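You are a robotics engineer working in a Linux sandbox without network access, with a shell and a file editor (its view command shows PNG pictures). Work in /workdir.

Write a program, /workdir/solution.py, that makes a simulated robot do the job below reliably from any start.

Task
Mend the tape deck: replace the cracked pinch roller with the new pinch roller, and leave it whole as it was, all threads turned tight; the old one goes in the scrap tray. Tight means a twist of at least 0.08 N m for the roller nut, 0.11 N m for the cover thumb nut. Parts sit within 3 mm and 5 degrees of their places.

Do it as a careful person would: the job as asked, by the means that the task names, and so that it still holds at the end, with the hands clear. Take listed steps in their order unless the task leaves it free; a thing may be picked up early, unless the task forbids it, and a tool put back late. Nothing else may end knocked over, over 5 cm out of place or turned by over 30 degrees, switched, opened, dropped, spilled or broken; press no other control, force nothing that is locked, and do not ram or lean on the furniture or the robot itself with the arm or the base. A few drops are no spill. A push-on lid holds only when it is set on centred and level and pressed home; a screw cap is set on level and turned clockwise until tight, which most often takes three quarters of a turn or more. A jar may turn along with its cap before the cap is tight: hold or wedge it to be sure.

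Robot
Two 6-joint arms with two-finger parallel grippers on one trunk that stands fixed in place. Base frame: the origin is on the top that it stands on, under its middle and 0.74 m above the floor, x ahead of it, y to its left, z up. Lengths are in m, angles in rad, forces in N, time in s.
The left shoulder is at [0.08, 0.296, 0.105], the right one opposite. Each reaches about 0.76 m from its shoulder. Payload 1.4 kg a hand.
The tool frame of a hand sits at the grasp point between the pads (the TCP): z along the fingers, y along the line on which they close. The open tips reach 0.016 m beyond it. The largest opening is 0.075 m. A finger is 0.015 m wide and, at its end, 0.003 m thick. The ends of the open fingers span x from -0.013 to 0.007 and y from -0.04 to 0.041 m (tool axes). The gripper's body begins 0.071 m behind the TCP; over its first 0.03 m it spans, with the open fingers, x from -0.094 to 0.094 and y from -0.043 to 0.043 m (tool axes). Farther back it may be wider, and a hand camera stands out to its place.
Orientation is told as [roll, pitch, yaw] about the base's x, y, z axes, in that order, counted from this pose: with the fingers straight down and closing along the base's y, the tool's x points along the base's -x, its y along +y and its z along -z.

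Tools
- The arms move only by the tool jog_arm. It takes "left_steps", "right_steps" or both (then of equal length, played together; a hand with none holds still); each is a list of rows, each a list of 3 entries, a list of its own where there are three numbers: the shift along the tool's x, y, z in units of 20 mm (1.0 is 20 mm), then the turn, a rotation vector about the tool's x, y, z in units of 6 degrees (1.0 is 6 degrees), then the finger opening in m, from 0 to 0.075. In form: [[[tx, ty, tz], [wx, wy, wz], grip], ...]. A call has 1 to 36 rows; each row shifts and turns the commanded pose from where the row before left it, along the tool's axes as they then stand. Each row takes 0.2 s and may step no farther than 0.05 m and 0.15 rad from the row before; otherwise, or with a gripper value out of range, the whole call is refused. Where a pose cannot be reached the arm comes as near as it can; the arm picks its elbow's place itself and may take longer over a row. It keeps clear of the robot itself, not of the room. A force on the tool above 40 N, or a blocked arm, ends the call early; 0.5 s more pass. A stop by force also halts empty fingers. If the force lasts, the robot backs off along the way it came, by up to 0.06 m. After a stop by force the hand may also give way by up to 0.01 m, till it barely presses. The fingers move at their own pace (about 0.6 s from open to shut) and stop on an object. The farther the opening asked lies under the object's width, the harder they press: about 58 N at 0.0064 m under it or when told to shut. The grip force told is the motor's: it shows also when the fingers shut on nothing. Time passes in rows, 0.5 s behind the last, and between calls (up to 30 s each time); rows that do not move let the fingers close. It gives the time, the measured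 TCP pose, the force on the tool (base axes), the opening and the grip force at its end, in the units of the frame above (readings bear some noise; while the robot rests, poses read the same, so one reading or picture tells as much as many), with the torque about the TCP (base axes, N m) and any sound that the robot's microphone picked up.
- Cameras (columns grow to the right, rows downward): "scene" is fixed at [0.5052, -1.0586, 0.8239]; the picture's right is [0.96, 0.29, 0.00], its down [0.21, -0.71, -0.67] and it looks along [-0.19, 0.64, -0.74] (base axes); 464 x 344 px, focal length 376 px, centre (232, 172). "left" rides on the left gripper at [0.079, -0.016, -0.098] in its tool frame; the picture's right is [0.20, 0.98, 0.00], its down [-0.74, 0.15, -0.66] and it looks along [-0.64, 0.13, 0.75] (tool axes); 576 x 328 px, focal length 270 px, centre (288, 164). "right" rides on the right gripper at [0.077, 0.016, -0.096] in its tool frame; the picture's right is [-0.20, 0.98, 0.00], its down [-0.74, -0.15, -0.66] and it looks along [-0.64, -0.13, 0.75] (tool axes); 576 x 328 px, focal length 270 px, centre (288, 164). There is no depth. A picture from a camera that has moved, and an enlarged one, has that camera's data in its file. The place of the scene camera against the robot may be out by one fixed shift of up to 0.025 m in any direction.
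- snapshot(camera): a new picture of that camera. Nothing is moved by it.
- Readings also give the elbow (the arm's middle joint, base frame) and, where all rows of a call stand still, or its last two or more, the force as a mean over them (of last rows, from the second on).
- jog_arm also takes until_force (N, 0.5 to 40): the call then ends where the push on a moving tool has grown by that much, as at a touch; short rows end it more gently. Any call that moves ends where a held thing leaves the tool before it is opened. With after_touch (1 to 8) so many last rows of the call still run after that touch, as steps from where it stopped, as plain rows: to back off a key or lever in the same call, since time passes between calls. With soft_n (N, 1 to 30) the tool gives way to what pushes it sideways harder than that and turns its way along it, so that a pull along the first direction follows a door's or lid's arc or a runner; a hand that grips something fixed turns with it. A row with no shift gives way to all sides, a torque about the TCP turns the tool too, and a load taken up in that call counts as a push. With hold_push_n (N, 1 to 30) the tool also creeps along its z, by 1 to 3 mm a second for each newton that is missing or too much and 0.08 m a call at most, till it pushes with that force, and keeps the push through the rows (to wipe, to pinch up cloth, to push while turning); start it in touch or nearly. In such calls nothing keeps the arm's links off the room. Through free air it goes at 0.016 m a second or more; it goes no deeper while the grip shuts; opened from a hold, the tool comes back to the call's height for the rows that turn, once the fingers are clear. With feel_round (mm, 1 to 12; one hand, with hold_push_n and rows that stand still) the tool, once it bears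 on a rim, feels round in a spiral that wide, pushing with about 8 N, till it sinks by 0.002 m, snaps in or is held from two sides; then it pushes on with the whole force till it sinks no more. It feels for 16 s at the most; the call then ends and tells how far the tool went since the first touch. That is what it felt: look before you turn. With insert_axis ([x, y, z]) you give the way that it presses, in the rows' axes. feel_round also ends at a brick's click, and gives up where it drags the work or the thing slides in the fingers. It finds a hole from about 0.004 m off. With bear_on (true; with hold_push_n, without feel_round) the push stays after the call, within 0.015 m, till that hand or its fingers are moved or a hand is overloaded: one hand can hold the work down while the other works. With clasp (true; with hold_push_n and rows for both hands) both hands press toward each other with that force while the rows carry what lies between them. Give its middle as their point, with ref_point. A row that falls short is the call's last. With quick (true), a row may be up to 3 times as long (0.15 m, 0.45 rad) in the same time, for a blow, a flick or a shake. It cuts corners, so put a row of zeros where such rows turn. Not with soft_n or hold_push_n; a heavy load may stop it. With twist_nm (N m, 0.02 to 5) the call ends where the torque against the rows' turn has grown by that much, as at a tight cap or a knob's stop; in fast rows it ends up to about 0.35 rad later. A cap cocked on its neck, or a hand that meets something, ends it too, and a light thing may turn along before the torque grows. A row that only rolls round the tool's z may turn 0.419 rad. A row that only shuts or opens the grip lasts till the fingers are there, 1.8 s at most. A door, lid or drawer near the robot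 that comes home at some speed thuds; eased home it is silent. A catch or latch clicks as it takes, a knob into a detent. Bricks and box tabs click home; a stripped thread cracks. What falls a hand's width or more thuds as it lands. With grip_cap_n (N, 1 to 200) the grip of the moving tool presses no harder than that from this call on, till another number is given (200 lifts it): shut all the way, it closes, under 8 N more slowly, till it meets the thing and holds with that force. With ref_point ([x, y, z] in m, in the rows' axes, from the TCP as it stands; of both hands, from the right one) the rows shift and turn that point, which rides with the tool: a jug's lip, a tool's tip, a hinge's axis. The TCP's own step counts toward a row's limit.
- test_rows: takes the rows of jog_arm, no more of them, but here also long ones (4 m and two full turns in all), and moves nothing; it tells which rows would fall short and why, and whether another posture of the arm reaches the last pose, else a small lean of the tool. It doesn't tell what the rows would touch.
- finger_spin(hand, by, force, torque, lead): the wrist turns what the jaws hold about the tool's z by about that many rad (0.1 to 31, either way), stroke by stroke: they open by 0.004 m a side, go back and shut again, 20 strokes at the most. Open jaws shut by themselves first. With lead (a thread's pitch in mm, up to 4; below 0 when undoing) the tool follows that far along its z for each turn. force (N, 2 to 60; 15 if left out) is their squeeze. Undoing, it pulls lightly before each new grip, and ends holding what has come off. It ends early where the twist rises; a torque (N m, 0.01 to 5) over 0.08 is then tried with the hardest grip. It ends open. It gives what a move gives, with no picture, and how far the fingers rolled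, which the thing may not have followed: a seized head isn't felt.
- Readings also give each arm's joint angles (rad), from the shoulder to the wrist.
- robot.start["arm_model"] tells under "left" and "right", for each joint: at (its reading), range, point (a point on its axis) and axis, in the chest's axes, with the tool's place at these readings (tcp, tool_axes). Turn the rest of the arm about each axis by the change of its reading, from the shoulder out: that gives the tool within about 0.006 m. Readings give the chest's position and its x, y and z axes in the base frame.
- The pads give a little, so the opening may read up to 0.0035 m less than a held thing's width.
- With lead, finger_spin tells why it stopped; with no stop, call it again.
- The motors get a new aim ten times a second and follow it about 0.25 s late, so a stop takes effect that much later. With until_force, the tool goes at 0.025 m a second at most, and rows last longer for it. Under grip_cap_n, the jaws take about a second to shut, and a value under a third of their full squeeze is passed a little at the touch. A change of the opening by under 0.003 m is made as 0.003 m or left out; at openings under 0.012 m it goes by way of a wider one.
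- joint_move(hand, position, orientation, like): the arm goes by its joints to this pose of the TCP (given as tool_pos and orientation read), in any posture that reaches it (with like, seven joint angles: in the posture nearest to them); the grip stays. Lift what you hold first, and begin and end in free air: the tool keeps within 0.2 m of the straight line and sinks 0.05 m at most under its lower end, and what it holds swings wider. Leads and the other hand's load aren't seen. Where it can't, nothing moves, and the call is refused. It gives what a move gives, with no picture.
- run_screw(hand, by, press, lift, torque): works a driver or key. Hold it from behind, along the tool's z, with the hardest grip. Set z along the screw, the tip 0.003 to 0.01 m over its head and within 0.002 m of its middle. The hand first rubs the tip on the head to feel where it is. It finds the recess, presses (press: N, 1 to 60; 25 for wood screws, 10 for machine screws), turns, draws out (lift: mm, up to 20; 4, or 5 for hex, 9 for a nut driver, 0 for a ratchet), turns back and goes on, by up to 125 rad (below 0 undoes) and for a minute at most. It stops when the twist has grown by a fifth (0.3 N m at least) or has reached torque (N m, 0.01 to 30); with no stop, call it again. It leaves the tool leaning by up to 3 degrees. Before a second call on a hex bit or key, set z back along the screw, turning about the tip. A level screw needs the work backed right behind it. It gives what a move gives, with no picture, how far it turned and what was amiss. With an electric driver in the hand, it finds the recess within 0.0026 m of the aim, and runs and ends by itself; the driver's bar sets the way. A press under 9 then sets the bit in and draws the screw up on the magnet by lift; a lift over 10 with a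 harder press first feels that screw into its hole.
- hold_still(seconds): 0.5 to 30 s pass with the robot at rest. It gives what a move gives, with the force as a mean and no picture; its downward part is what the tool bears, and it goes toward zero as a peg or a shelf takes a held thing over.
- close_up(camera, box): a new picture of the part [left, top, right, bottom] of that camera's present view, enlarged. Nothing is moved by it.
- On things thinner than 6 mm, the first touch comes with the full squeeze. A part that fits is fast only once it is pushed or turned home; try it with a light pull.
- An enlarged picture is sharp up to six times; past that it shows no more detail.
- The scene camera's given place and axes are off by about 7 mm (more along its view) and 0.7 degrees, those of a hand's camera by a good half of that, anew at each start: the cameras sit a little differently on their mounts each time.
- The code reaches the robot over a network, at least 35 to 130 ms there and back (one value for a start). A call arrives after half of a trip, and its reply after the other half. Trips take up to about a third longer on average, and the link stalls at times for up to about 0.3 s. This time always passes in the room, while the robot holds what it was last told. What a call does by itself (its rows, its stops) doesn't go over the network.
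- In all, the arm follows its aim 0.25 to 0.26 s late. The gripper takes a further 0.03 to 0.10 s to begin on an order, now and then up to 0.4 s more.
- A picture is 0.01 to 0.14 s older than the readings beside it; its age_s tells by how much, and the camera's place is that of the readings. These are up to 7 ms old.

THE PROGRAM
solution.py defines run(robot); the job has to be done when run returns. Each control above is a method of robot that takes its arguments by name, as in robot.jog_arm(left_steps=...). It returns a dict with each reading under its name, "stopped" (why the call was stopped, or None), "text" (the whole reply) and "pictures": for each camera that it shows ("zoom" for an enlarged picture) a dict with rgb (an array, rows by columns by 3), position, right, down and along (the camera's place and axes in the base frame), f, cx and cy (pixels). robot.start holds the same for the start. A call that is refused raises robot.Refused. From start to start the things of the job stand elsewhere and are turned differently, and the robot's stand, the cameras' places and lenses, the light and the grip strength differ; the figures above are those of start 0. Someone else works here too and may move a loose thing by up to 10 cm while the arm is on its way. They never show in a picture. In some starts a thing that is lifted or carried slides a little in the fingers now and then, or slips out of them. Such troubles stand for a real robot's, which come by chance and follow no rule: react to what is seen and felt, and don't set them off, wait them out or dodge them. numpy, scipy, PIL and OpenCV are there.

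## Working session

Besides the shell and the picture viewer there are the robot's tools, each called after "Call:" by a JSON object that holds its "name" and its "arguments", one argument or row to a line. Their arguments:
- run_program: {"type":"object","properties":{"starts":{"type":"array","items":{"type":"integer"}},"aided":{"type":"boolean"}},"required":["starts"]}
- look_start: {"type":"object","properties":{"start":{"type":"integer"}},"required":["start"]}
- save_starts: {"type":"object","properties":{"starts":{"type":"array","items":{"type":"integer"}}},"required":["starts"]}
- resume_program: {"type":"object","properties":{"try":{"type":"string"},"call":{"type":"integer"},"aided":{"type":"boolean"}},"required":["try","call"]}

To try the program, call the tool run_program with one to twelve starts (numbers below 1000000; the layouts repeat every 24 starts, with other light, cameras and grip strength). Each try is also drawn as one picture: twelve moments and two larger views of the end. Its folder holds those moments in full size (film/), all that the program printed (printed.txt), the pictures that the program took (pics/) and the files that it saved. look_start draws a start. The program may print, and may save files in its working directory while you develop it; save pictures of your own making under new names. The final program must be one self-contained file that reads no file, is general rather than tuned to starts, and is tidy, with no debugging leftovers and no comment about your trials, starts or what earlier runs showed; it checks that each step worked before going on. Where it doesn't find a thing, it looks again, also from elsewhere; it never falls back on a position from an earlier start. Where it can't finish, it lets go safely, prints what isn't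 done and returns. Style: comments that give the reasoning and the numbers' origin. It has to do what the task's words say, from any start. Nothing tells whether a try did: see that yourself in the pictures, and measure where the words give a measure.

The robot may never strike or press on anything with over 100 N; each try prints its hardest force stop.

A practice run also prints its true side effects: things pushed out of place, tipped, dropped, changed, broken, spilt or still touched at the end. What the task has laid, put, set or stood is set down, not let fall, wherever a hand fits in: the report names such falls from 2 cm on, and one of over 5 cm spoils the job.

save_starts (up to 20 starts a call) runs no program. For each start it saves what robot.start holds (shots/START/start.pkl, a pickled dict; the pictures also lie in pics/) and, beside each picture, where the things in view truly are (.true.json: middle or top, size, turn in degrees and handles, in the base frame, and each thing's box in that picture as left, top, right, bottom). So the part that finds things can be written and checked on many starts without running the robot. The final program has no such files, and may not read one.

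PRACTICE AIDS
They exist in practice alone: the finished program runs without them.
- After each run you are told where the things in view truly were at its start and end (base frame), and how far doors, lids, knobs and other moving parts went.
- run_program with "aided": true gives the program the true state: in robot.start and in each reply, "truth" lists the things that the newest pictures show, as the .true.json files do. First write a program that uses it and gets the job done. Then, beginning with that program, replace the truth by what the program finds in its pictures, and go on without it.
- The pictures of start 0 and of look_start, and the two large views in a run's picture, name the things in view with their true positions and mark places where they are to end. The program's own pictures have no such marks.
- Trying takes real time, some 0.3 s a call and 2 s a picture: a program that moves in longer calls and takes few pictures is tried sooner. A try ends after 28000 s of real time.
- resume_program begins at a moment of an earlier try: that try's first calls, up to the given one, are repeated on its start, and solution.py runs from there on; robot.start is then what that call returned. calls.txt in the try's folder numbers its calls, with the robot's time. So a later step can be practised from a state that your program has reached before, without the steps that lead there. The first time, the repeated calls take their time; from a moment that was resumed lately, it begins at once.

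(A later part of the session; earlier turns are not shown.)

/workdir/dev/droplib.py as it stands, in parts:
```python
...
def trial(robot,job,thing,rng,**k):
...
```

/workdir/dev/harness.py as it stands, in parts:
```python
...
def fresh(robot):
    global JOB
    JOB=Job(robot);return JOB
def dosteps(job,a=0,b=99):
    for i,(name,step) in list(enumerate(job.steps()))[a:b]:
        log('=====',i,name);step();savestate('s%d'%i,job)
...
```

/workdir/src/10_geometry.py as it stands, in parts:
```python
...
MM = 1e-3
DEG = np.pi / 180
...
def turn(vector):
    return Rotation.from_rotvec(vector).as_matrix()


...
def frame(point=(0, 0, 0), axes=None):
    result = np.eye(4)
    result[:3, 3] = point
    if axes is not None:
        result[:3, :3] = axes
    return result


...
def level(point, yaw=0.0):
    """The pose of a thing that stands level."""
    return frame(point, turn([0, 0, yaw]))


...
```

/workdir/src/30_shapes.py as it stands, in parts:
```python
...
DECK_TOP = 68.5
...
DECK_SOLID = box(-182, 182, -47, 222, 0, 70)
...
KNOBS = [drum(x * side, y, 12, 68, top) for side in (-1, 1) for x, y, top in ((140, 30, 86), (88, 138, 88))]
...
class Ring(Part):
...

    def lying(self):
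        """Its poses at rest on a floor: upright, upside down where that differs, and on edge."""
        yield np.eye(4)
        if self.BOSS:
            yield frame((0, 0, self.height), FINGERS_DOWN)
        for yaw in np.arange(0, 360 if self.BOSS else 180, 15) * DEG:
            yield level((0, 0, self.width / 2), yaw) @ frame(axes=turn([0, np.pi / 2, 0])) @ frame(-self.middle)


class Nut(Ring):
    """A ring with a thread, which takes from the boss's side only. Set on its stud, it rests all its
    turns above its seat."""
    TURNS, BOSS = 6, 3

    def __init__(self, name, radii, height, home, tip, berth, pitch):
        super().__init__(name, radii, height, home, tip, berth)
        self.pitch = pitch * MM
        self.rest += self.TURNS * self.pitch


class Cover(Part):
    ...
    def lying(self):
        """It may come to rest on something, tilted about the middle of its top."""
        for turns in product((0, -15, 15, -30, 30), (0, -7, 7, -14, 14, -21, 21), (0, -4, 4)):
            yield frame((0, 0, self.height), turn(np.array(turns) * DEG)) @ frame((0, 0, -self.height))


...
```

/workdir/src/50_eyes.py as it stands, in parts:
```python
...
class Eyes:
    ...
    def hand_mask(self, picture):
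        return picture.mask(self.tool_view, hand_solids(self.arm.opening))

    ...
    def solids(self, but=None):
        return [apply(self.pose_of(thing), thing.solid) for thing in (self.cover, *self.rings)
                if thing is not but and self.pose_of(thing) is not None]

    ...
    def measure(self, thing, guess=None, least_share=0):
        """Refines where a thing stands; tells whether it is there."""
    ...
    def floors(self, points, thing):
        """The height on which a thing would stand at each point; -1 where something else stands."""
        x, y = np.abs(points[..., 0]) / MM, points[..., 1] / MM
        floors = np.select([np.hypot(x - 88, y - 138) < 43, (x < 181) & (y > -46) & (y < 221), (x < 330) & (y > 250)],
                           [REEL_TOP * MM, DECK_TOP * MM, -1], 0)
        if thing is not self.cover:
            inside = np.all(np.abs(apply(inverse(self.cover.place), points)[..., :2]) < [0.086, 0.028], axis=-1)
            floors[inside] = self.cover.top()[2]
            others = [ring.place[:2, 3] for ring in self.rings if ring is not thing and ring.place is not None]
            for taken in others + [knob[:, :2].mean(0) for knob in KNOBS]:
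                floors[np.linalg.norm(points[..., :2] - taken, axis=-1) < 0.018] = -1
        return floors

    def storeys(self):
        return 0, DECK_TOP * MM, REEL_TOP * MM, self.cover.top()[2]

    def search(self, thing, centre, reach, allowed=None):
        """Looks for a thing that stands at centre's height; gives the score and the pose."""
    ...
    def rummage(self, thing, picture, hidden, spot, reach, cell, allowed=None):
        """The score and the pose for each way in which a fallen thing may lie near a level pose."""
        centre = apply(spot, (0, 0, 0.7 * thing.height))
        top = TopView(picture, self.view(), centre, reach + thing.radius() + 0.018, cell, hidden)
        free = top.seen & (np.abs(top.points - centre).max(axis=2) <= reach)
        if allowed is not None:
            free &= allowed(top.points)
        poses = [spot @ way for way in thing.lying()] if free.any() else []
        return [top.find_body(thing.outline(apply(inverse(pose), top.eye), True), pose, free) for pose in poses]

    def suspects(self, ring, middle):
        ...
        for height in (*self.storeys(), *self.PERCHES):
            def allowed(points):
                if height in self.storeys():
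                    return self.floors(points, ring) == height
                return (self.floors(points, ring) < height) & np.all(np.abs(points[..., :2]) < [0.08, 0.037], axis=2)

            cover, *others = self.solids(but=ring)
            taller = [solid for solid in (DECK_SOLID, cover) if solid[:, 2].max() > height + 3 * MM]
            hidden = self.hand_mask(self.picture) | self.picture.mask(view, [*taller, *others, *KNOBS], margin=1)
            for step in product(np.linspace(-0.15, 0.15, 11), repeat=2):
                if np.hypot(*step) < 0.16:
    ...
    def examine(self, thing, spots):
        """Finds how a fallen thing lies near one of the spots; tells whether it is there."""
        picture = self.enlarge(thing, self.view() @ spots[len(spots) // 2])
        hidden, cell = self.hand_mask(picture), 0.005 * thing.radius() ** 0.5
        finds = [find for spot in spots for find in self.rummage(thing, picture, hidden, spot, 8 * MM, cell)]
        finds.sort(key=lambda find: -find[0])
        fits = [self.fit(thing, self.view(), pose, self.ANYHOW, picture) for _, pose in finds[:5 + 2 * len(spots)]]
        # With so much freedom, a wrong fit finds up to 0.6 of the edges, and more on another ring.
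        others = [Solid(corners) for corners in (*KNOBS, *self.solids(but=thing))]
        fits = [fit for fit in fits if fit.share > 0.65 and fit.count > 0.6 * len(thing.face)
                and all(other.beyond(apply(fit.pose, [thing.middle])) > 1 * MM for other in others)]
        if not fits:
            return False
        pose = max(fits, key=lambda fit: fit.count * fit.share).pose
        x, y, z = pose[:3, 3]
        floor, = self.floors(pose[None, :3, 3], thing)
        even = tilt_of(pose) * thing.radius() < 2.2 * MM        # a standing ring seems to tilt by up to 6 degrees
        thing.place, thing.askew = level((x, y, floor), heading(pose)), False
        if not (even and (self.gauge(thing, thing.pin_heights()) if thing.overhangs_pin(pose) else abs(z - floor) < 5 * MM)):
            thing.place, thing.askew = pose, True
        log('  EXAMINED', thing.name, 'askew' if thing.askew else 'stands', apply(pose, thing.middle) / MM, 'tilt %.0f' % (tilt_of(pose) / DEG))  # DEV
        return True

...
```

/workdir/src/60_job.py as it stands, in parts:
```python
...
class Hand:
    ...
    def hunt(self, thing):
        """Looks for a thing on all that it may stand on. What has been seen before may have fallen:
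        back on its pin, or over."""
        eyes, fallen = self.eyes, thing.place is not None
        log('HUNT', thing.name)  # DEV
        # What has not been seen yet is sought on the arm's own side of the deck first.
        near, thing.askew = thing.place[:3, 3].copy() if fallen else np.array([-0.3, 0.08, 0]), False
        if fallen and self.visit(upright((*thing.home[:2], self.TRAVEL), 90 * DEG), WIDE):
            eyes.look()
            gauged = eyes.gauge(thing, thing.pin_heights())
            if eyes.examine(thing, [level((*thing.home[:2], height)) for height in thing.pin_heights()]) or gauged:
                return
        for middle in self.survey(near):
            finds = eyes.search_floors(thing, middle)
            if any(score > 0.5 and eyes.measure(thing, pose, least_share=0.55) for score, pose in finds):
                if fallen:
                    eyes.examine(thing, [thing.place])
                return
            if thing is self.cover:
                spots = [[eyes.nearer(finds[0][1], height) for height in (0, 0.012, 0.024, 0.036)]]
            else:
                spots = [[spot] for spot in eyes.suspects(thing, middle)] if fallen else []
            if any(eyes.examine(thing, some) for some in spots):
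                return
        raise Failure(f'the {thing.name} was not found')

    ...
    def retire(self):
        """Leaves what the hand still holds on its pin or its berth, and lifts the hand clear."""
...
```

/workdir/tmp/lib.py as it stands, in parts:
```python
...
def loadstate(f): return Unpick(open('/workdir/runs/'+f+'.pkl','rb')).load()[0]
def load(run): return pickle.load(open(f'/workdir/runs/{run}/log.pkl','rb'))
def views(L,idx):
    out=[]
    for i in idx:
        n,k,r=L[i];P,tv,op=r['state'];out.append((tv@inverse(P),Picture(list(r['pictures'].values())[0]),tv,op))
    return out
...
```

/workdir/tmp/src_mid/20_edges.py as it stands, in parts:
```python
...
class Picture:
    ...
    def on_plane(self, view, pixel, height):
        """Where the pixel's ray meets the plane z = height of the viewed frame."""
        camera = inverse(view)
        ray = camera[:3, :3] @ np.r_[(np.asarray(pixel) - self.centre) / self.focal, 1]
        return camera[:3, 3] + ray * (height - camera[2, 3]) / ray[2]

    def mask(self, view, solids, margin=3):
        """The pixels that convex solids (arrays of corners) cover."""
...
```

View /workdir/tmp/a.png

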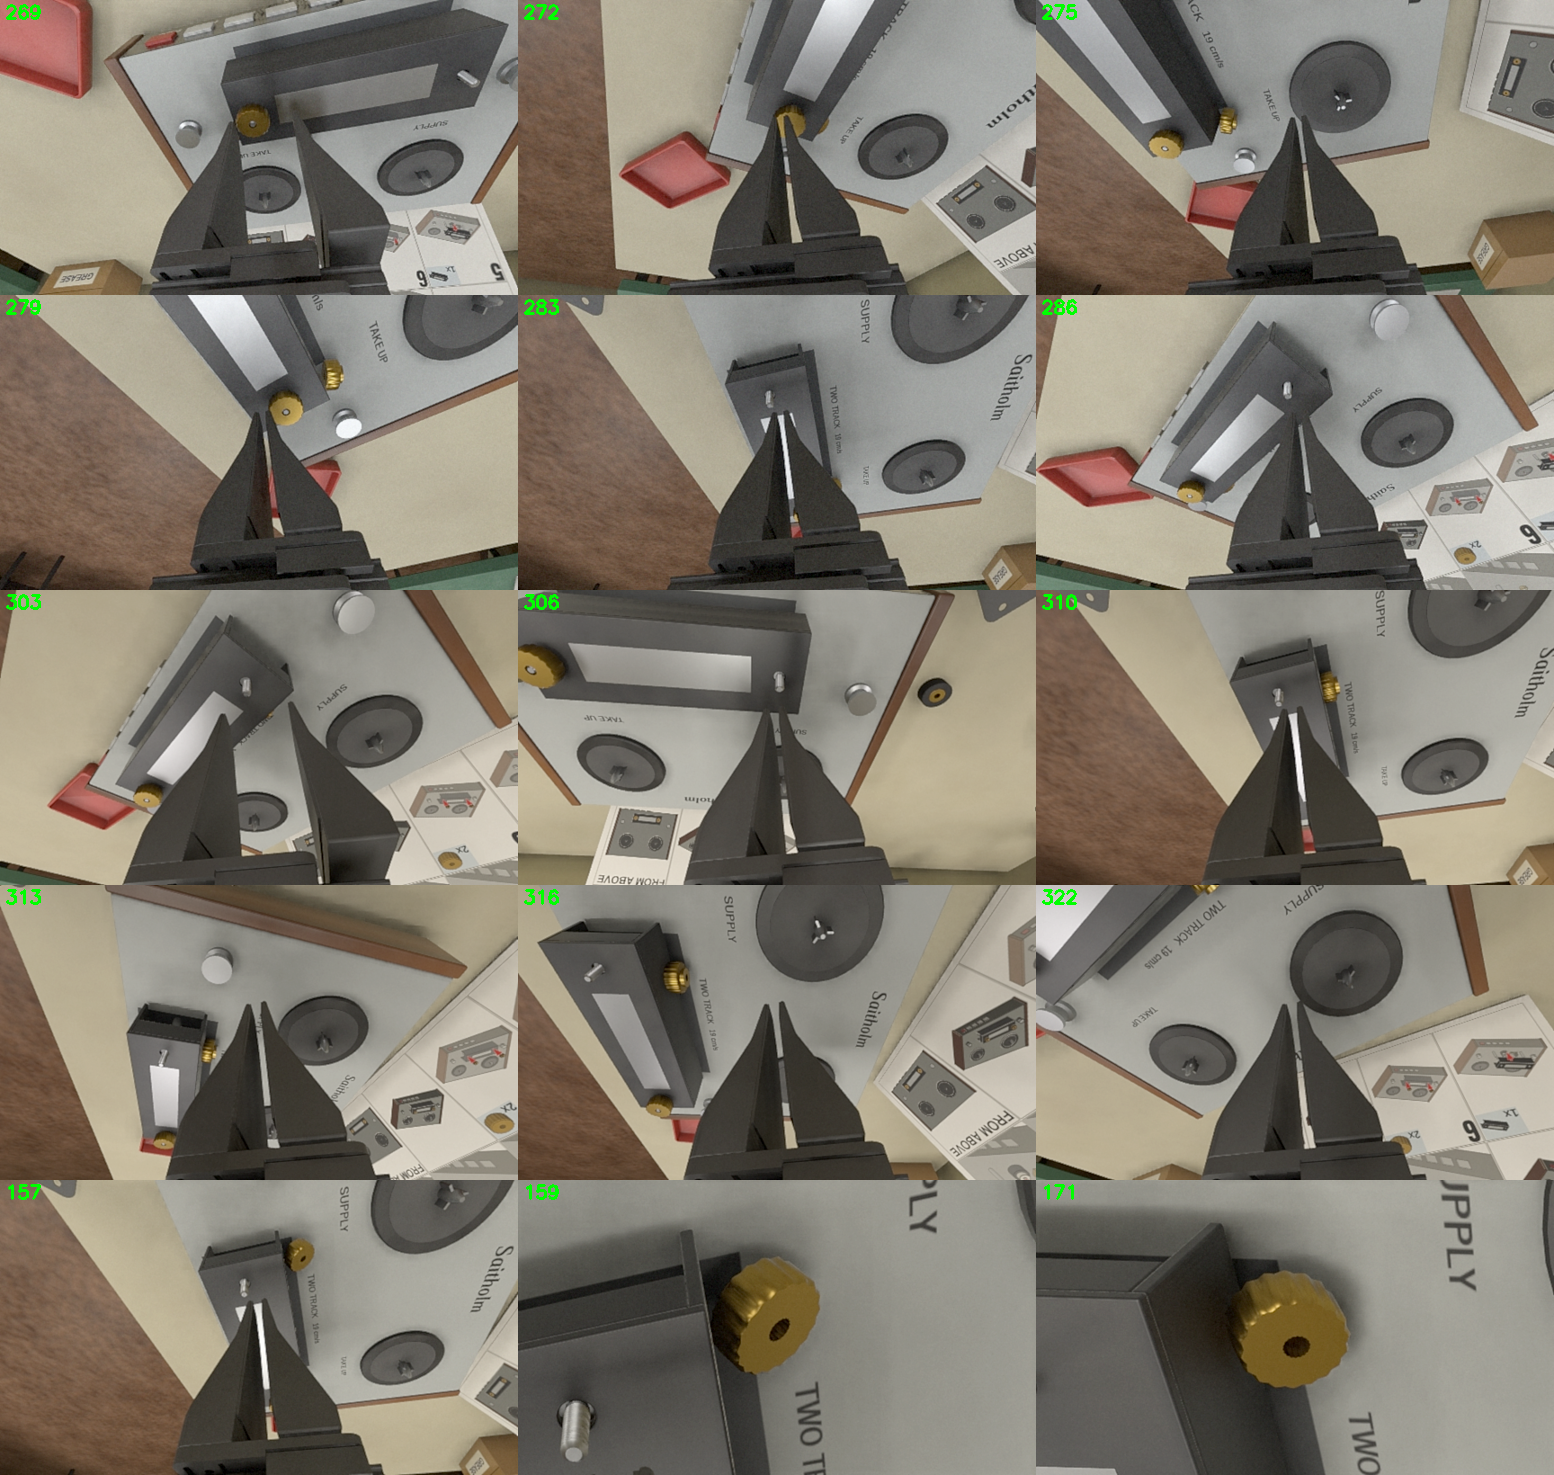

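```bash
cd /workdir; python3 - <<'EOF'
def sub(f,a,b):
    s=open(f).read()
    assert s.count(a)==1,(f,a,s.count(a))
    open(f,'w').write(s.replace(a,b))
E='src/50_eyes.py';J='src/60_job.py';S='src/30_shapes.py'
s=open(S).read()
a=s.index('    def lying(self):\n        """Its poses at rest');b=s.index('class Nut(')
s=s[:a]+'''    def lying(self, propped):
        """Its poses on a floor: upright, on edge and, where that differs, upside down; also those
        in between if it may be propped against something."""
        for tilt in np.array([0, 30, 55, 90, 125, 150, 180] if propped else [0, 90, 180]) * DEG:
            if tilt < 100 * DEG or self.BOSS:
                height = (self.width * np.sin(tilt) + self.height * abs(np.cos(tilt))) / 2 + self.BOSS * MM * np.cos(tilt) / 2
                for yaw in np.linspace(0, 2 * np.pi, max(round(24 * np.sin(tilt)), 1), endpoint=False):
                    yield level((0, 0, height), yaw) @ frame(axes=turn([0, tilt, 0])) @ frame(-self.middle)


'''+s[b:]
open(S,'w').write(s)
sub(S,'''    def lying(self):
        """It may come''','''    def lying(self, _propped):
        """It may come''')
sub(E,'''        poses = [spot @ way for way in thing.lying()] if free.any() else []''','''        poses = [spot @ way for way in thing.lying(propped=allowed is None)] if free.any() else []''')
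sub(S,"def lying(self, _propped)","def lying(self, propped)")
sub(E,"finds[:5 + 2 * len(spots)]","finds[:12 + 2 * len(spots)]")
sub(J,'''            if any(score > 0.5 and eyes.measure(thing, pose, least_share=0.55) for score, pose in finds):
                if fallen:
                    eyes.examine(thing, [thing.place])
                return
''','''            for score, pose in finds:
                if score > 0.5:
                    # By its top alone, one ring may pass for another that stands farther off.
                    sure = eyes.measure(thing, pose, least_share=0.75 if fallen else 0.55)
                    if fallen and eyes.examine(thing, [pose]) or sure:
                        return
''')
EOF
cat > tmp/t36.py <<'EOF'
__name__='x';exec(open('/workdir/tmp/t34.py').read())
import re
keep=[]
def log(*a): keep.append(a)
for st in map(int,sys.argv[2:]):
    run=f'{sys.argv[1]}_start{st}';job=loadstate(run+'/s2');ring=job.left_nut;E=job.hand.eyes;L=load(run);T=open(f'runs/{run}/trace.txt').read()
    calls={}
    for m in re.finditer(r'\[(\d+) \d+s\]   fit left thumb nut (\S+) \S+ \[([^\]]*)\].*tilt',T): calls.setdefault(int(m[1]),[]).append(np.array(m[3].split(),float))
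    for i in list(calls)[:45]:
        if L[i][0]!='close_up': continue
        (view,p,tv,op),=views(L,[i]);t0=time.time();E.view=lambda:view;E.enlarge=lambda *a:p;job.hand.arm.opening=op;keep.clear()
        z=np.median([c[2] for c in calls[i]]);h=0 if z<40 else .0685 if z<100 else .111
        c=p.on_plane(view,p.centre,h+.013);c[2]=h
        ok=E.examine(ring,[level(c)])
        sh=sorted((float(k[2].split()[0]) for k in keep if 'fit' in k[0] and k[-1]),reverse=True)
        old=re.search(r'\[%d \d+s\]   EXAMINED left thumb nut (.*)'%i,T)
        print(st,i,(c/MM).round(),'%.1fs'%(time.time()-t0),sh[:2],*(keep[-1][2:] if ok else ()),'| old',old and old[1])
EOF
python3 tmp/t36.py 028 1 3 0 | cut -c1-170
```

```text
1 85 [-64.  34. 111.] 0.7s [0.5, 0.47] | old None
1 93 [-83. 137.   0.] 0.0s [] | old None
1 98 [-3. -4. 68.] 0.0s [] | old stands [-69.6  88.1  78.7] tilt 9
1 145 [-63.  31. 111.] 0.4s [0.44, 0.42] | old None
1 150 [-84. 137.   0.] 0.0s [] | old None
1 151 [-73.  40. 111.] 0.4s [0.6, 0.6] | old None
1 159 [-5. -6. 68.] 0.0s [] | old None
1 171 [  4. 111.  68.] 0.0s [] | old None
1 172 [  4. 111.  68.] 0.0s [] | old None
1 178 [-84. 172.  68.] 0.0s [] | old None
1 190 [-65.  27. 111.] 0.4s [0.45, 0.45] | old None
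1 195 [-217.  166.    0.] 0.0s [] | old None
1 196 [-217.  166.    0.] 0.0s [] | old None
1 207 [-174.  159.    0.] 0.0s [] | old None
1 212 [-85. 138.   0.] 0.0s [] | old None
1 218 [-279.  189.    0.] 0.0s [] | old None
1 227 [-375.  124.    0.] 0.0s [] | old None
1 244 [-86. 171.  68.] 0.0s [] | old None
1 256 [-67.  27. 111.] 0.4s [0.5, 0.44] | old None
1 262 [-215.  164.    0.] 0.0s [] | old None
1 263 [-215.  164.    0.] 0.0s [] | old None
1 275 [-172.  158.    0.] 0.0s [] | old None
1 280 [-87. 140.   0.] 0.0s [] | old None
1 285 [-278.  185.    0.] 0.0s [] | old None
1 294 [-376.  125.    0.] 0.0s [] | old None
1 310 [-85. 171.  68.] 0.0s [] | old None
1 322 [-65.  28. 111.] 0.4s [0.45, 0.43] | old None
1 328 [-216.  164.    0.] 0.0s [] | old None
1 329 [-216.  164.    0.] 0.0s [] | old None
1 341 [-173.  158.    0.] 0.0s [] | old None
1 346 [-84. 138.   0.] 0.0s [] | old None
1 352 [-279.  187.    0.] 0.0s [] | old None
1 361 [-377.  125.    0.] 0.0s [] | old None
1 379 [-86. 170.  68.] 0.0s [] | old None
1 391 [-64.  28. 111.] 0.4s [0.46, 0.45] | old None
1 397 [-216.  164.    0.] 0.0s [] | old None
1 398 [-216.  164.    0.] 0.0s [] | old None
1 410 [-173.  158.    0.] 0.0s [] | old None
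1 415 [-85. 138.   0.] 0.0s [] | old None
1 421 [-279.  187.    0.] 0.0s [] | old None
1 430 [-376.  125.    0.] 0.0s [] | old None
1 447 [-86. 173.  68.] 0.0s [] | old None
1 459 [-66.  28. 111.] 0.4s [0.43, 0.43] | old None
1 465 [-216.  165.    0.] 0.0s [] | old None
1 466 [-216.  165.    0.] 0.0s [] | old None
3 104 [-65.  30. 111.] 0.4s [0.7, 0.7] stands [-63.87  24.17 119.44] tilt 3 | old None
3 109 [-50.  31. 111.] 0.4s [0.35, 0.31] | old None
3 156 [-65.  31. 111.] 0.4s [0.45, 0.43] | old None
3 164 [163. 125.  68.] 0.0s [] | old askew [113.6  66.2  80.1] tilt 90
3 169 [147.  33.  68.] 0.4s [0.66, 0.62] | old None
3 174 [120.  61.  68.] 0.4s [0.89, 0.89] askew [113.    66.64  80.37] tilt 91 | old None
3 186 [ 25. -33. 111.] 0.5s [0.56, 0.56] | old askew [  1.5  -0.7 122. ] tilt 91
3 191 [ 19. -33. 111.] 0.4s [0.93, 0.77] | old None
3 196 [  5.  -9. 111.] 0.4s [0.52, 0.49] | old None
3 208 [ 26. -35. 111.] 0.4s [0.6, 0.56] | old stands [  0.5  -3.  120.8] tilt 1
3 253 [-64.  30. 111.] 0.4s [0.46, 0.44] | old None
3 268 [  5. 114.  68.] 0.0s [] | old askew [-38.   43.6  74.1] tilt 179
3 274 [-33.  78.  68.] 0.4s [0.11, 0.11] | old None
3 279 [-37.  50.  68.] 0.4s [1.0, 0.4] | old None
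3 291 [ 26. -34. 111.] 0.4s [0.57, 0.56] | old askew [ -0.2   1.1 117.4] tilt 180
3 296 [149.  50. 111.] 0.0s [] | old None
3 304 [ 35.  13. 111.] 1.8s [0.61, 0.55] | old None
3 316 [  6. -45. 111.] 0.4s [0.35, 0.18] | old askew [ -1.7   0.7 121.6] tilt 91
3 321 [-10.  41. 111.] 0.4s [0.83, 0.83] | old None
3 332 [ -6.   9. 111.] 0.4s [0.87, 0.8] askew [ -8.64   5.97 123.92] tilt 86 | old None
3 344 [ 29. -35. 111.] 0.4s [0.6, 0.59] | old askew [  3.8  -3.5 120.7] tilt 1
3 349 [ 39.   7. 111.] 0.4s [0.53, 0.51] | old None
3 355 [ 12.  -1. 111.] 0.4s [0.77, 0.62] askew [  3.97  -3.26 119.11] tilt 1 | old None
3 367 [ 26. -34. 111.] 0.4s [0.57, 0.37] | old stands [  0.1  -0.3 120.7] tilt 3
3 414 [-65.  29. 111.] 0.4s [0.46, 0.46] | old None
3 423 [-83.  77.  68.] 0.4s [0.9, 0.9] | old askew [-123.5   94.5   74.2] tilt 180
3 429 [-99. 117.  68.] 0.4s [0.71, 0.69] | old None
3 434 [-119.  100.   68.] 0.4s [0.67, 0.66] askew [-124.19   93.5    75.41] tilt 179 | old None
3 446 [ 27. -33. 111.] 0.4s [0.56, 0.54] | old askew [  0.4  -0.1 117.9] tilt 178
3 451 [  68. -116.  111.] 0.0s [] | old None
3 457 [ 20. -36. 111.] 1.7s [0.45, 0.44] | old None
3 469 [-12.  44. 111.] 0.4s [0.17, 0.17] | old askew [  0.2   1.3 122.9] tilt 90
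3 474 [ -8. 177. 111.] 0.0s [] | old None
3 481 [-10.  63. 111.] 2.0s [0.29, 0.28] | old None
3 493 [-12.  44. 111.] 0.4s [0.18, 0.11] | old stands [ -0.7   0.4 120. ] tilt 2
3 539 [-67.  32. 111.] 0.4s [0.44, 0.43] | old None
3 547 [-47.  31. 111.] 0.4s [0.12, 0.11] | old stands [-50.1 -14.4 118.7] tilt 2
0 109 [-59.  30. 111.] 0.4s [0.49, 0.47] | old None
0 126 [-4. -9. 68.] 0.4s [0.87, 0.87] | old askew [-39.8  48.2  73.9] tilt 179
0 132 [-30.  84.  68.] 0.4s [0.33, 0.24] | old None
0 139 [-34.  56.  68.] 0.4s [0.49, 0.46] | old None
0 151 [ 23. -39. 111.] 0.4s [0.41, 0.31] | old askew [ -0.   -0.4 117.3] tilt 179
0 156 [  2.  38. 111.] 0.0s [] | old None
0 161 [  2.  10. 111.] 0.4s [0.86, 0.84] askew [  0.43  -0.08 119.3 ] tilt 173 | old None
0 173 [ 23. -37. 111.] 0.4s [0.38, 0.38] | old askew [  3.5   4.2 121.4] tilt 93
0 177 [ 35. -32. 111.] 0.4s [0.53, 0.52] | old None
0 184 [  9.  -6. 111.] 0.4s [0.81, 0.48] askew [  3.69   4.54 122.28] tilt 91 | old None
0 196 [ 23. -40. 111.] 0.4s [0.49, 0.33] | old askew [  1.1   1.3 122. ] tilt 91
0 201 [ 24. -31. 111.] 0.4s [0.41, 0.41] | old None
0 208 [  5.  -9. 111.] 0.4s [0.93, 0.88] | old None
0 220 [ 21. -42. 111.] 0.4s [0.3, 0.3] | old stands [ -1.3  -2.1 120.5] tilt 2
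0 266 [-60.  34. 111.] 0.4s [0.38, 0.27] | old None
0 351 [-222.  166.    0.] 0.0s [] | old None
0 352 [-222.  166.    0.] 0.0s [] | old None
0 366 [-288.  195.    0.] 0.0s [] | old None
0 367 [-288.  195.    0.] 0.0s [] | old None
0 372 [-356.  182.    0.] 0.0s [] | old None
0 373 [-356.  182.    0.] 0.0s [] | old None
0 378 [-383.  116.    0.] 0.0s [] | old None
```

```bash
cd /workdir; sed -i 's/c=p.on_plane(view,p.centre,h+.013);c\[2\]=h/c=np.r_[np.mean(calls[i],0)[:2]*MM,h]/; s/if L\[i\]\[0\]!=.close_up.: continue/if L[i][0]!="close_up" or len(calls[i])<5: continue/; s/list(calls)\[:45\]/list(calls)[:22 if st==1 else 60]/' tmp/t36.py; python3 tmp/t36.py 028 1 3 0 2| cut -c1-170
```

```text
1 85 [-75.   1. 111.] 0.4s [0.53, 0.53] | old None
1 93 [-247.   46.    0.] 0.4s [0.41, 0.4] | old None
1 98 [-65.  90.  68.] 0.4s [0.82, 0.79] askew [-70.22  88.13  79.73] tilt 12 | old stands [-69.6  88.1  78.7] tilt 9
1 145 [-72.   0. 111.] 0.4s [0.36, 0.34] | old None
1 150 [-247.   46.    0.] 0.4s [0.42, 0.38] | old None
1 151 [-78.   4. 111.] 0.4s [0.43, 0.43] | old None
1 159 [-69.  42.  68.] 0.4s [0.79, 0.78] askew [-68.08  40.14  80.68] tilt 36 | old None
1 171 [-69.  41.  68.] 0.4s [0.78, 0.77] askew [-67.82  40.32  79.61] tilt 36 | old None
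1 172 [-69.  42.  68.] 0.4s [0.76, 0.75] askew [-67.67  40.21  79.21] tilt 36 | old None
1 178 [-189.   38.   68.] 0.4s [0.41, 0.39] | old None
1 190 [-70.  -0. 111.] 0.4s [0.35, 0.34] | old None
1 195 [-249.   45.    0.] 0.4s [0.42, 0.4] | old None
1 196 [-248.   45.    0.] 0.4s [0.43, 0.41] | old None
1 207 [-237.   43.    0.] 0.4s [0.41, 0.39] | old None
1 212 [-248.   45.    0.] 0.4s [0.44, 0.41] | old None
1 218 [-242.   47.    0.] 0.4s [0.32, 0.32] | old None
1 227 [-245.   45.    0.] 0.4s [0.34, 0.32] | old None
1 244 [-189.   38.   68.] 0.4s [0.5, 0.44] | old None
1 256 [-74.   1. 111.] 0.4s [0.53, 0.53] | old None
1 262 [-246.   44.    0.] 0.4s [0.44, 0.42] | old None
1 263 [-248.   42.    0.] 0.4s [0.42, 0.39] | old None
1 275 [-236.   44.    0.] 0.4s [0.44, 0.39] | old None
3 104 [-69.  -3. 111.] 0.4s [0.42, 0.41] | old None
3 109 [-64.  26. 111.] 0.4s [0.56, 0.39] | old None
3 156 [-73.   2. 111.] 0.4s [0.54, 0.54] | old None
3 164 [112.  67.  68.] 0.4s [0.77, 0.76] askew [113.63  66.05  80.2 ] tilt 90 | old askew [113.6  66.2  80.1] tilt 90
3 186 [  1.  -0. 111.] 0.4s [0.75, 0.71] askew [  1.48  -0.73 121.98] tilt 91 | old askew [  1.5  -0.7 122. ] tilt 91
3 208 [  2.  -3. 111.] 0.4s [0.77, 0.77] stands [  0.49  -2.94 120.91] tilt 1 | old stands [  0.5  -3.  120.8] tilt 1
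3 253 [-71.   1. 111.] 0.4s [0.34, 0.32] | old None
3 268 [-39.  44.  68.] 0.4s [0.84, 0.71] askew [-37.9   43.51  73.91] tilt 179 | old askew [-38.   43.6  74.1] tilt 179
3 291 [ -0.   2. 111.] 0.4s [0.75, 0.74] askew [ -0.2    1.09 117.43] tilt 179 | old askew [ -0.2   1.1 117.4] tilt 180
3 316 [ -2.  -1. 111.] 0.4s [0.76, 0.74] askew [ -1.69   0.74 121.67] tilt 91 | old askew [ -1.7   0.7 121.6] tilt 91
3 344 [  6.  -5. 111.] 0.4s [0.85, 0.78] askew [  3.81  -3.41 120.74] tilt 1 | old askew [  3.8  -3.5 120.7] tilt 1
3 367 [  0.  -0. 111.] 0.4s [0.81, 0.76] stands [ -0.03  -0.16 120.99] tilt 3 | old stands [  0.1  -0.3 120.7] tilt 3
3 414 [-74.   2. 111.] 0.4s [0.54, 0.54] | old None
3 423 [-123.   94.   68.] 0.4s [0.79, 0.74] askew [-123.23   94.59   73.81] tilt 180 | old askew [-123.5   94.5   74.2] tilt 180
3 446 [  1.   0. 111.] 0.4s [0.79, 0.74] askew [  0.42  -0.21 117.75] tilt 178 | old askew [  0.4  -0.1 117.9] tilt 178
3 469 [ -1.   4. 111.] 0.4s [0.87, 0.87] askew [  0.18   1.37 122.86] tilt 90 | old askew [  0.2   1.3 122.9] tilt 90
3 493 [ -1.   3. 111.] 0.4s [0.76, 0.7] stands [ -0.49  -1.47 123.22] tilt 2 | old stands [ -0.7   0.4 120. ] tilt 2
3 539 [-71.   2. 111.] 0.4s [0.35, 0.35] | old None
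3 547 [-46. -12. 111.] 0.4s [0.73, 0.61] stands [-50.26 -14.29 118.89] tilt 1 | old stands [-50.1 -14.4 118.7] tilt 2
0 109 [-70.   1. 111.] 0.4s [0.35, 0.34] | old None
0 126 [-38.  50.  68.] 0.5s [0.79, 0.73] askew [-39.59  48.17  73.54] tilt 179 | old askew [-39.8  48.2  73.9] tilt 179
0 151 [ -0.   0. 111.] 0.5s [0.8, 0.72] askew [ -0.11  -0.35 117.49] tilt 179 | old askew [ -0.   -0.4 117.3] tilt 179
0 173 [  3.   3. 111.] 0.4s [0.73, 0.66] askew [  3.44   4.15 121.52] tilt 93 | old askew [  3.5   4.2 121.4] tilt 93
0 196 [  1.   2. 111.] 0.4s [0.77, 0.73] askew [  1.13   1.34 122.09] tilt 91 | old askew [  1.1   1.3 122. ] tilt 91
0 220 [ -1.  -2. 111.] 0.6s [0.83, 0.83] stands [ -1.18  -2.18 120.18] tilt 2 | old stands [ -1.3  -2.1 120.5] tilt 2
0 266 [-74.   3. 111.] 0.4s [0.53, 0.53] | old None
0 351 [-307.   45.    0.] 0.4s [0.46, 0.42] | old None
0 352 [-305.   46.    0.] 0.4s [0.47, 0.42] | old None
0 366 [-303.   46.    0.] 0.4s [0.4, 0.4] | old None
0 367 [-301.   45.    0.] 0.4s [0.39, 0.38] | old None
0 372 [-305.   44.    0.] 0.4s [0.42, 0.42] | old None
0 373 [-299.   41.    0.] 0.4s [0.42, 0.42] | old None
0 378 [-308.   43.    0.] 0.4s [0.44, 0.42] | old None
2 107 [-74.   1. 111.] 0.7s [0.53, 0.53] | old None
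2 117 [-43.  63.  68.] 0.7s [0.68, 0.56] askew [-44.55  55.06  79.92] tilt 124 | old None
2 122 [-41.  59.  68.] 0.7s [0.78, 0.75] askew [-44.66  58.29  74.21] tilt 179 | old askew [-44.7  58.3  74.2] tilt 179
2 147 [  3.  -3. 111.] 0.7s [0.74, 0.7] askew [  1.36  -0.74 117.69] tilt 178 | old askew [  1.4  -0.7 117.7] tilt 178
2 170 [  2.   1. 111.] 0.5s [0.74, 0.73] askew [  1.41   1.17 121.96] tilt 91 | old askew [  1.4   1.2 122. ] tilt 91
2 194 [  1.  -2. 111.] 0.4s [0.81, 0.81] stands [ -0.56  -1.48 123.07] tilt 2 | old stands [  0.3  -2.7 120.6] tilt 1
2 240 [-71.   1. 111.] 0.4s [0.53, 0.53] | old None
2 245 [-20.  88.  68.] 0.4s [0.53, 0.52] | old None
2 254 [-15.  88.  68.] 0.4s [0.86, 0.85] stands [-18.45  87.36  79.35] tilt 2 | old stands [-17.9  87.6  78.2] tilt 1
2 300 [-72.   0. 111.] 0.4s [0.53, 0.36] | old None
2 337 [-259.   59.    0.] 0.4s [0.4, 0.39] | old None
2 338 [-260.   57.    0.] 0.4s [0.4, 0.39] | old None
2 370 [-253.   58.    0.] 0.4s [0.42, 0.42] | old None
2 371 [-252.   59.    0.] 0.4s [0.42, 0.42] | old None
2 372 [-252.   59.    0.] 0.4s [0.43, 0.41] | old None
2 393 [-253.   59.    0.] 0.4s [0.3, 0.3] | old None
2 394 [-255.   58.    0.] 0.4s [0.34, 0.32] | old None
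2 402 [-258.   57.    0.] 0.4s [0.45, 0.4] | old None
2 403 [-258.   57.    0.] 0.4s [0.42, 0.41] | old None
2 411 [-258.   58.    0.] 0.4s [0.41, 0.38] | old None
2 412 [-258.   58.    0.] 0.4s [0.34, 0.32] | old None
2 413 [-258.   59.    0.] 0.4s [0.35, 0.33] | old None
2 414 [-258.   58.    0.] 0.4s [0.37, 0.33] | old None
```

```bash
cd /workdir; python3 - <<'EOF'
def sub(f,a,b):
    s=open(f).read()
    assert s.count(a)==1,(f,a,s.count(a))
    open(f,'w').write(s.replace(a,b))
E='src/50_eyes.py'
sub(E,'''            others = [ring.place[:2, 3] for ring in self.rings if ring is not thing and ring.place is not None]
            for taken in others + [knob[:, :2].mean(0) for knob in KNOBS]:
                floors[np.linalg.norm(points[..., :2] - taken, axis=-1) < 0.018] = -1
''','''            for solid in (*KNOBS, *self.solids(but=thing)[1:]):
                near = np.linalg.norm(points[..., :2] - solid[:, :2].mean(0), axis=-1) < 0.018
                floors[near & (floors < solid[:, 2].max())] = -1
''')
sub(E,'''            def allowed(points):
                if height in self.storeys():
                    return self.floors(points, ring) == height
                return (self.floors(points, ring) < height) & np.all(np.abs(points[..., :2]) < [0.08, 0.037], axis=2)

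            cover, *others = self.solids(but=ring)
            taller = [solid for solid in (DECK_SOLID, cover) if solid[:, 2].max() > height + 3 * MM]
            hidden = self.hand_mask(self.picture) | self.picture.mask(view, [*taller, *others, *KNOBS], margin=1)
''','''            floor = height if height in self.storeys() else DECK_TOP * MM

            def allowed(points):
                among_heads = np.all(np.abs(points[..., :2]) < [0.08, 0.037], axis=2)
                return (self.floors(points, ring) == floor) & (among_heads | (height == floor))

            taller = [solid for solid in (DECK_SOLID, *KNOBS, *self.solids(but=ring)) if solid[:, 2].max() > floor + 3 * MM]
            hidden = self.hand_mask(self.picture) | self.picture.mask(view, taller, margin=1)
''')
EOF
cat > dev/e20.py <<'EOF'
def main(robot):
    job=fresh(robot);rng=np.random.default_rng(int(robot.start['pictures']['scene']['rgb'].astype(int).sum()))
    def some(thing,n):
        for k in range(n):
            if not trial(robot,job,thing,rng): return False
        return True
    try:
        dosteps(job,0,7)
        some(job.roller_nut,2);some(job.spacer,2)
        dosteps(job,7,8)
        some(job.new_roller,2)
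        some(job.cover,2)
    finally: job.hand.retire()
EOF
dev/build.sh dev/droplib.py dev/e20.py
```

```text
built
```

Call:
{"name": "run_program", "arguments": {
  "starts": [4,5,6,7,8,9,10,12],
  "aided": true
}}

```text
start 4: the program ran to its end; ended at 1210 s after 816 calls; force stops 0; side effects: none; picture: runs/029_start4/film.png
truly, at the start (base frame, m): new pinch roller middle [0.172, -0.109, 0.007], turned -103.0 degrees; head cover middle [0.297, -0.382, 0.09], turned -46.0 degrees; cover thumb nut middle [0.248, -0.332, 0.116], turned -46.0 degrees; cover thumb nut middle [0.346, -0.432, 0.117], turned 72.0 degrees; deck scrap top [0.571, -0.492, 0.004], turned -47.0 degrees; tape deck middle [0.36, -0.321, 0.062], turned -46.0 degrees; scrap tray middle [0.571, -0.492, 0.013], turned -47.0 degrees
truly, at the end (base frame, m): new pinch roller middle [0.203, -0.301, 0.075], turned 84.0 degrees; nylon spacer middle [0.432, -0.418, 0.072], turned 99.0 degrees; head cover middle [0.392, -0.289, 0.089], turned 45.0 degrees; roller nut middle [0.371, -0.476, 0.074], turned -105.0 degrees; cover thumb nut middle [0.294, -0.29, 0.075], turned -6.0 degrees; cover thumb nut middle [0.387, -0.384, 0.075], turned 131.0 degrees; cracked pinch roller middle [0.56, -0.493, 0.011], turned 136.0 degrees; deck scrap top [0.569, -0.49, 0.004], turned -47.0 degrees; tape deck middle [0.36, -0.321, 0.062], turned -46.0 degrees; leaflet middle [0.558, -0.144, 0.133], turned -45.0 degrees; scrap tray middle [0.569, -0.49, 0.013], turned -47.0 degrees

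start 5: the program ran to its end; ended at 1973 s after 1187 calls; force stops 0; side effects: none; picture: runs/029_start5/film.png
truly, at the start (base frame, m): new pinch roller middle [0.121, -0.14, 0.007], turned 118.0 degrees; head cover middle [0.298, -0.381, 0.09], turned -45.0 degrees; cover thumb nut middle [0.249, -0.332, 0.116], turned -45.0 degrees; cover thumb nut middle [0.347, -0.431, 0.117], turned 17.0 degrees; deck scrap top [0.616, -0.512, 0.004], turned -69.0 degrees; tape deck middle [0.36, -0.319, 0.062], turned -45.0 degrees; leaflet middle [0.556, -0.095, 0.133], turned -43.0 degrees
truly, at the end (base frame, m):

start 6: the program ran to its end; ended at 2348 s after 1210 calls; force stops 0; side effects: none; picture: runs/029_start6/film.png
truly, at the start (base frame, m): head cover middle [0.298, -0.38, 0.09], turned -45.0 degrees; cover thumb nut middle [0.249, -0.331, 0.116], turned -45.0 degrees; cover thumb nut middle [0.348, -0.43, 0.116], turned -45.0 degrees; deck scrap top [0.511, -0.561, 0.004], turned -25.0 degrees; tape deck middle [0.361, -0.318, 0.062], turned -45.0 degrees; leaflet middle [0.514, -0.026, 0.133], turned -51.0 degrees; scrap tray middle [0.511, -0.561, 0.013], turned -25.0 degrees
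truly, at the end (base frame, m):

start 7: the program ran to its end; ended at 1868 s after 940 calls; force stops 0; side effects: none; picture: runs/029_start7/film.png
truly, at the start (base frame, m): new pinch roller middle [0.212, -0.037, 0.007], turned 164.0 degrees; head cover middle [0.298, -0.38, 0.09], turned -45.0 degrees; cover thumb nut middle [0.249, -0.331, 0.116], turned -45.0 degrees; cover thumb nut middle [0.348, -0.43, 0.116], turned -69.0 degrees; deck scrap top [0.633, -0.484, 0.004], turned -83.0 degrees; tape deck middle [0.361, -0.318, 0.062], turned -45.0 degrees
truly, at the end (base frame, m): new pinch roller middle [0.147, -0.048, 0.007], turned 167.0 degrees; nylon spacer middle [0.433, -0.414, 0.072], turned 74.0 degrees; head cover middle [0.348, -0.297, 0.1], turned 7.0 degrees; roller nut middle [0.372, -0.472, 0.074], turned -170.0 degrees; cover thumb nut middle [0.389, -0.38, 0.075], turned -89.0 degrees; cracked pinch roller middle [0.629, -0.485, 0.011], turned 139.0 degrees; deck scrap top [0.633, -0.484, 0.004], turned -84.0 degrees; tape deck middle [0.361, -0.318, 0.062], turned -45.0 degrees; leaflet middle [0.595, -0.113, 0.133], turned -37.0 degrees

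start 8: the program ran to its end; ended at 3330 s after 1379 calls; force stops 0; side effects: none; picture: runs/029_start8/film.png
truly, at the start (base frame, m): new pinch roller middle [0.129, -0.156, 0.007], turned -18.0 degrees; head cover middle [0.298, -0.38, 0.089], turned -45.0 degrees; cover thumb nut middle [0.249, -0.331, 0.116], turned -45.0 degrees; cover thumb nut middle [0.348, -0.43, 0.116], turned -75.0 degrees; deck scrap top [0.465, -0.633, 0.004], turned -22.0 degrees; tape deck middle [0.361, -0.318, 0.062], turned -45.0 degrees; scrap tray middle [0.465, -0.633, 0.013], turned -22.0 degrees
truly, at the end (base frame, m): new pinch roller middle [0.204, -0.299, 0.075], turned -89.0 degrees; nylon spacer middle [0.436, -0.414, 0.072], turned 168.0 degrees; head cover middle [0.299, -0.368, 0.099], turned -45.0 degrees; cover thumb nut middle [0.296, -0.288, 0.075], turned -2.0 degrees; cover thumb nut middle [0.39, -0.38, 0.075], turned -93.0 degrees; cracked pinch roller middle [0.459, -0.632, 0.011], turned 119.0 degrees; deck scrap top [0.465, -0.633, 0.004], turned -22.0 degrees; tape deck middle [0.361, -0.318, 0.062], turned -45.0 degrees; scrap tray middle [0.465, -0.633, 0.013], turned -22.0 degrees; leaflet middle [0.587, -0.147, 0.133], turned -40.0 degrees

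start 9: the program ran to its end; ended at 1598 s after 976 calls; force stops 0; side effects: none; picture: runs/029_start9/film.png
truly, at the start (base frame, m): new pinch roller middle [0.243, -0.057, 0.007], turned 58.0 degrees; head cover middle [0.298, -0.381, 0.09], turned -45.0 degrees; cover thumb nut middle [0.249, -0.331, 0.116], turned -45.0 degrees; cover thumb nut middle [0.348, -0.43, 0.116], turned -45.0 degrees; deck scrap top [0.585, -0.599, 0.004], turned -35.0 degrees; tape deck middle [0.361, -0.319, 0.062], turned -45.0 degrees; scrap tray middle [0.585, -0.599, 0.013], turned -35.0 degrees
truly, at the end (base frame, m): new pinch roller middle [0.204, -0.299, 0.075], turned 127.0 degrees; nylon spacer middle [0.435, -0.413, 0.072], turned -8.0 degrees; head cover middle [0.393, -0.288, 0.089], turned 45.0 degrees; roller nut middle [0.373, -0.474, 0.074], turned -32.0 degrees; cover thumb nut middle [0.283, -0.289, 0.075], turned -81.0 degrees; cover thumb nut middle [0.387, -0.382, 0.075], turned -96.0 degrees; cracked pinch roller middle [0.591, -0.594, 0.011], turned -7.0 degrees; deck scrap top [0.586, -0.6, 0.004], turned -35.0 degrees; tape deck middle [0.361, -0.319, 0.062], turned -45.0 degrees; leaflet middle [0.657, -0.193, 0.133], turned -50.0 degrees; scrap tray middle [0.586, -0.6, 0.013], turned -35.0 degrees

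start 10: the program ran to its end; ended at 2276 s after 862 calls; force stops 0; side effects: deck roller on the floor; picture: runs/029_start10/film.png
truly, at the start (base frame, m): new pinch roller middle [0.132, -0.087, 0.007], turned 5.0 degrees; head cover middle [0.298, -0.38, 0.09], turned -45.0 degrees; cover thumb nut middle [0.249, -0.331, 0.116], turned -45.0 degrees; cover thumb nut middle [0.348, -0.43, 0.116], turned -45.0 degrees; deck scrap top [0.567, -0.568, 0.004], turned -22.0 degrees; tape deck middle [0.361, -0.318, 0.062], turned -45.0 degrees; leaflet middle [0.521, -0.026, 0.133], turned -46.0 degrees; scrap tray middle [0.567, -0.568, 0.013], turned -22.0 degrees
truly, at the end (base frame, m): nylon spacer middle [0.434, -0.416, 0.072], turned 118.0 degrees; head cover middle [0.406, -0.218, 0.097], turned -1.0 degrees; roller nut middle [0.372, -0.473, 0.074], turned -80.0 degrees; cover thumb nut middle [0.294, -0.291, 0.075], turned -18.0 degrees; cover thumb nut middle [0.389, -0.38, 0.075], turned -91.0 degrees; cracked pinch roller middle [0.563, -0.564, 0.011], turned -4.0 degrees; deck scrap top [0.564, -0.569, 0.004], turned -22.0 degrees; tape deck middle [0.361, -0.318, 0.062], turned -45.0 degrees; leaflet middle [0.521, -0.026, 0.133], turned -46.0 degrees

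start 12: the program ran to its end; ended at 1723 s after 937 calls; force stops 0; side effects: none; picture: runs/029_start12/film.png
truly, at the start (base frame, m): new pinch roller middle [0.211, -0.079, 0.007], turned 97.0 degrees; head cover middle [0.298, -0.38, 0.09], turned -45.0 degrees; cover thumb nut middle [0.249, -0.331, 0.116], turned -45.0 degrees; cover thumb nut middle [0.348, -0.43, 0.116], turned -45.0 degrees; deck scrap top [0.606, -0.496, 0.004], turned -71.0 degrees; tape deck middle [0.361, -0.318, 0.062], turned -45.0 degrees; leaflet middle [0.546, -0.067, 0.133], turned -41.0 degrees; scrap tray middle [0.606, -0.496, 0.013], turned -71.0 degrees
truly, at the end (base frame, m): new pinch roller middle [0.403, -0.327, 0.116], turned -71.0 degrees; nylon spacer middle [0.437, -0.404, 0.072], turned 61.0 degrees; head cover middle [0.403, -0.298, 0.089], turned 43.0 degrees; roller nut middle [0.413, -0.283, 0.115], turned -173.0 degrees; cover thumb nut middle [0.298, -0.289, 0.075], turned -41.0 degrees; cover thumb nut middle [0.392, -0.381, 0.075], turned -105.0 degrees; cracked pinch roller middle [0.598, -0.496, 0.011], turned 134.0 degrees; deck scrap top [0.602, -0.493, 0.004], turned -72.0 degrees; tape deck middle [0.361, -0.318, 0.062], turned -45.0 degrees; leaflet middle [0.546, -0.067, 0.133], turned -41.0 degrees; scrap tray middle [0.602, -0.493, 0.013], turned -72.0 degrees
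```

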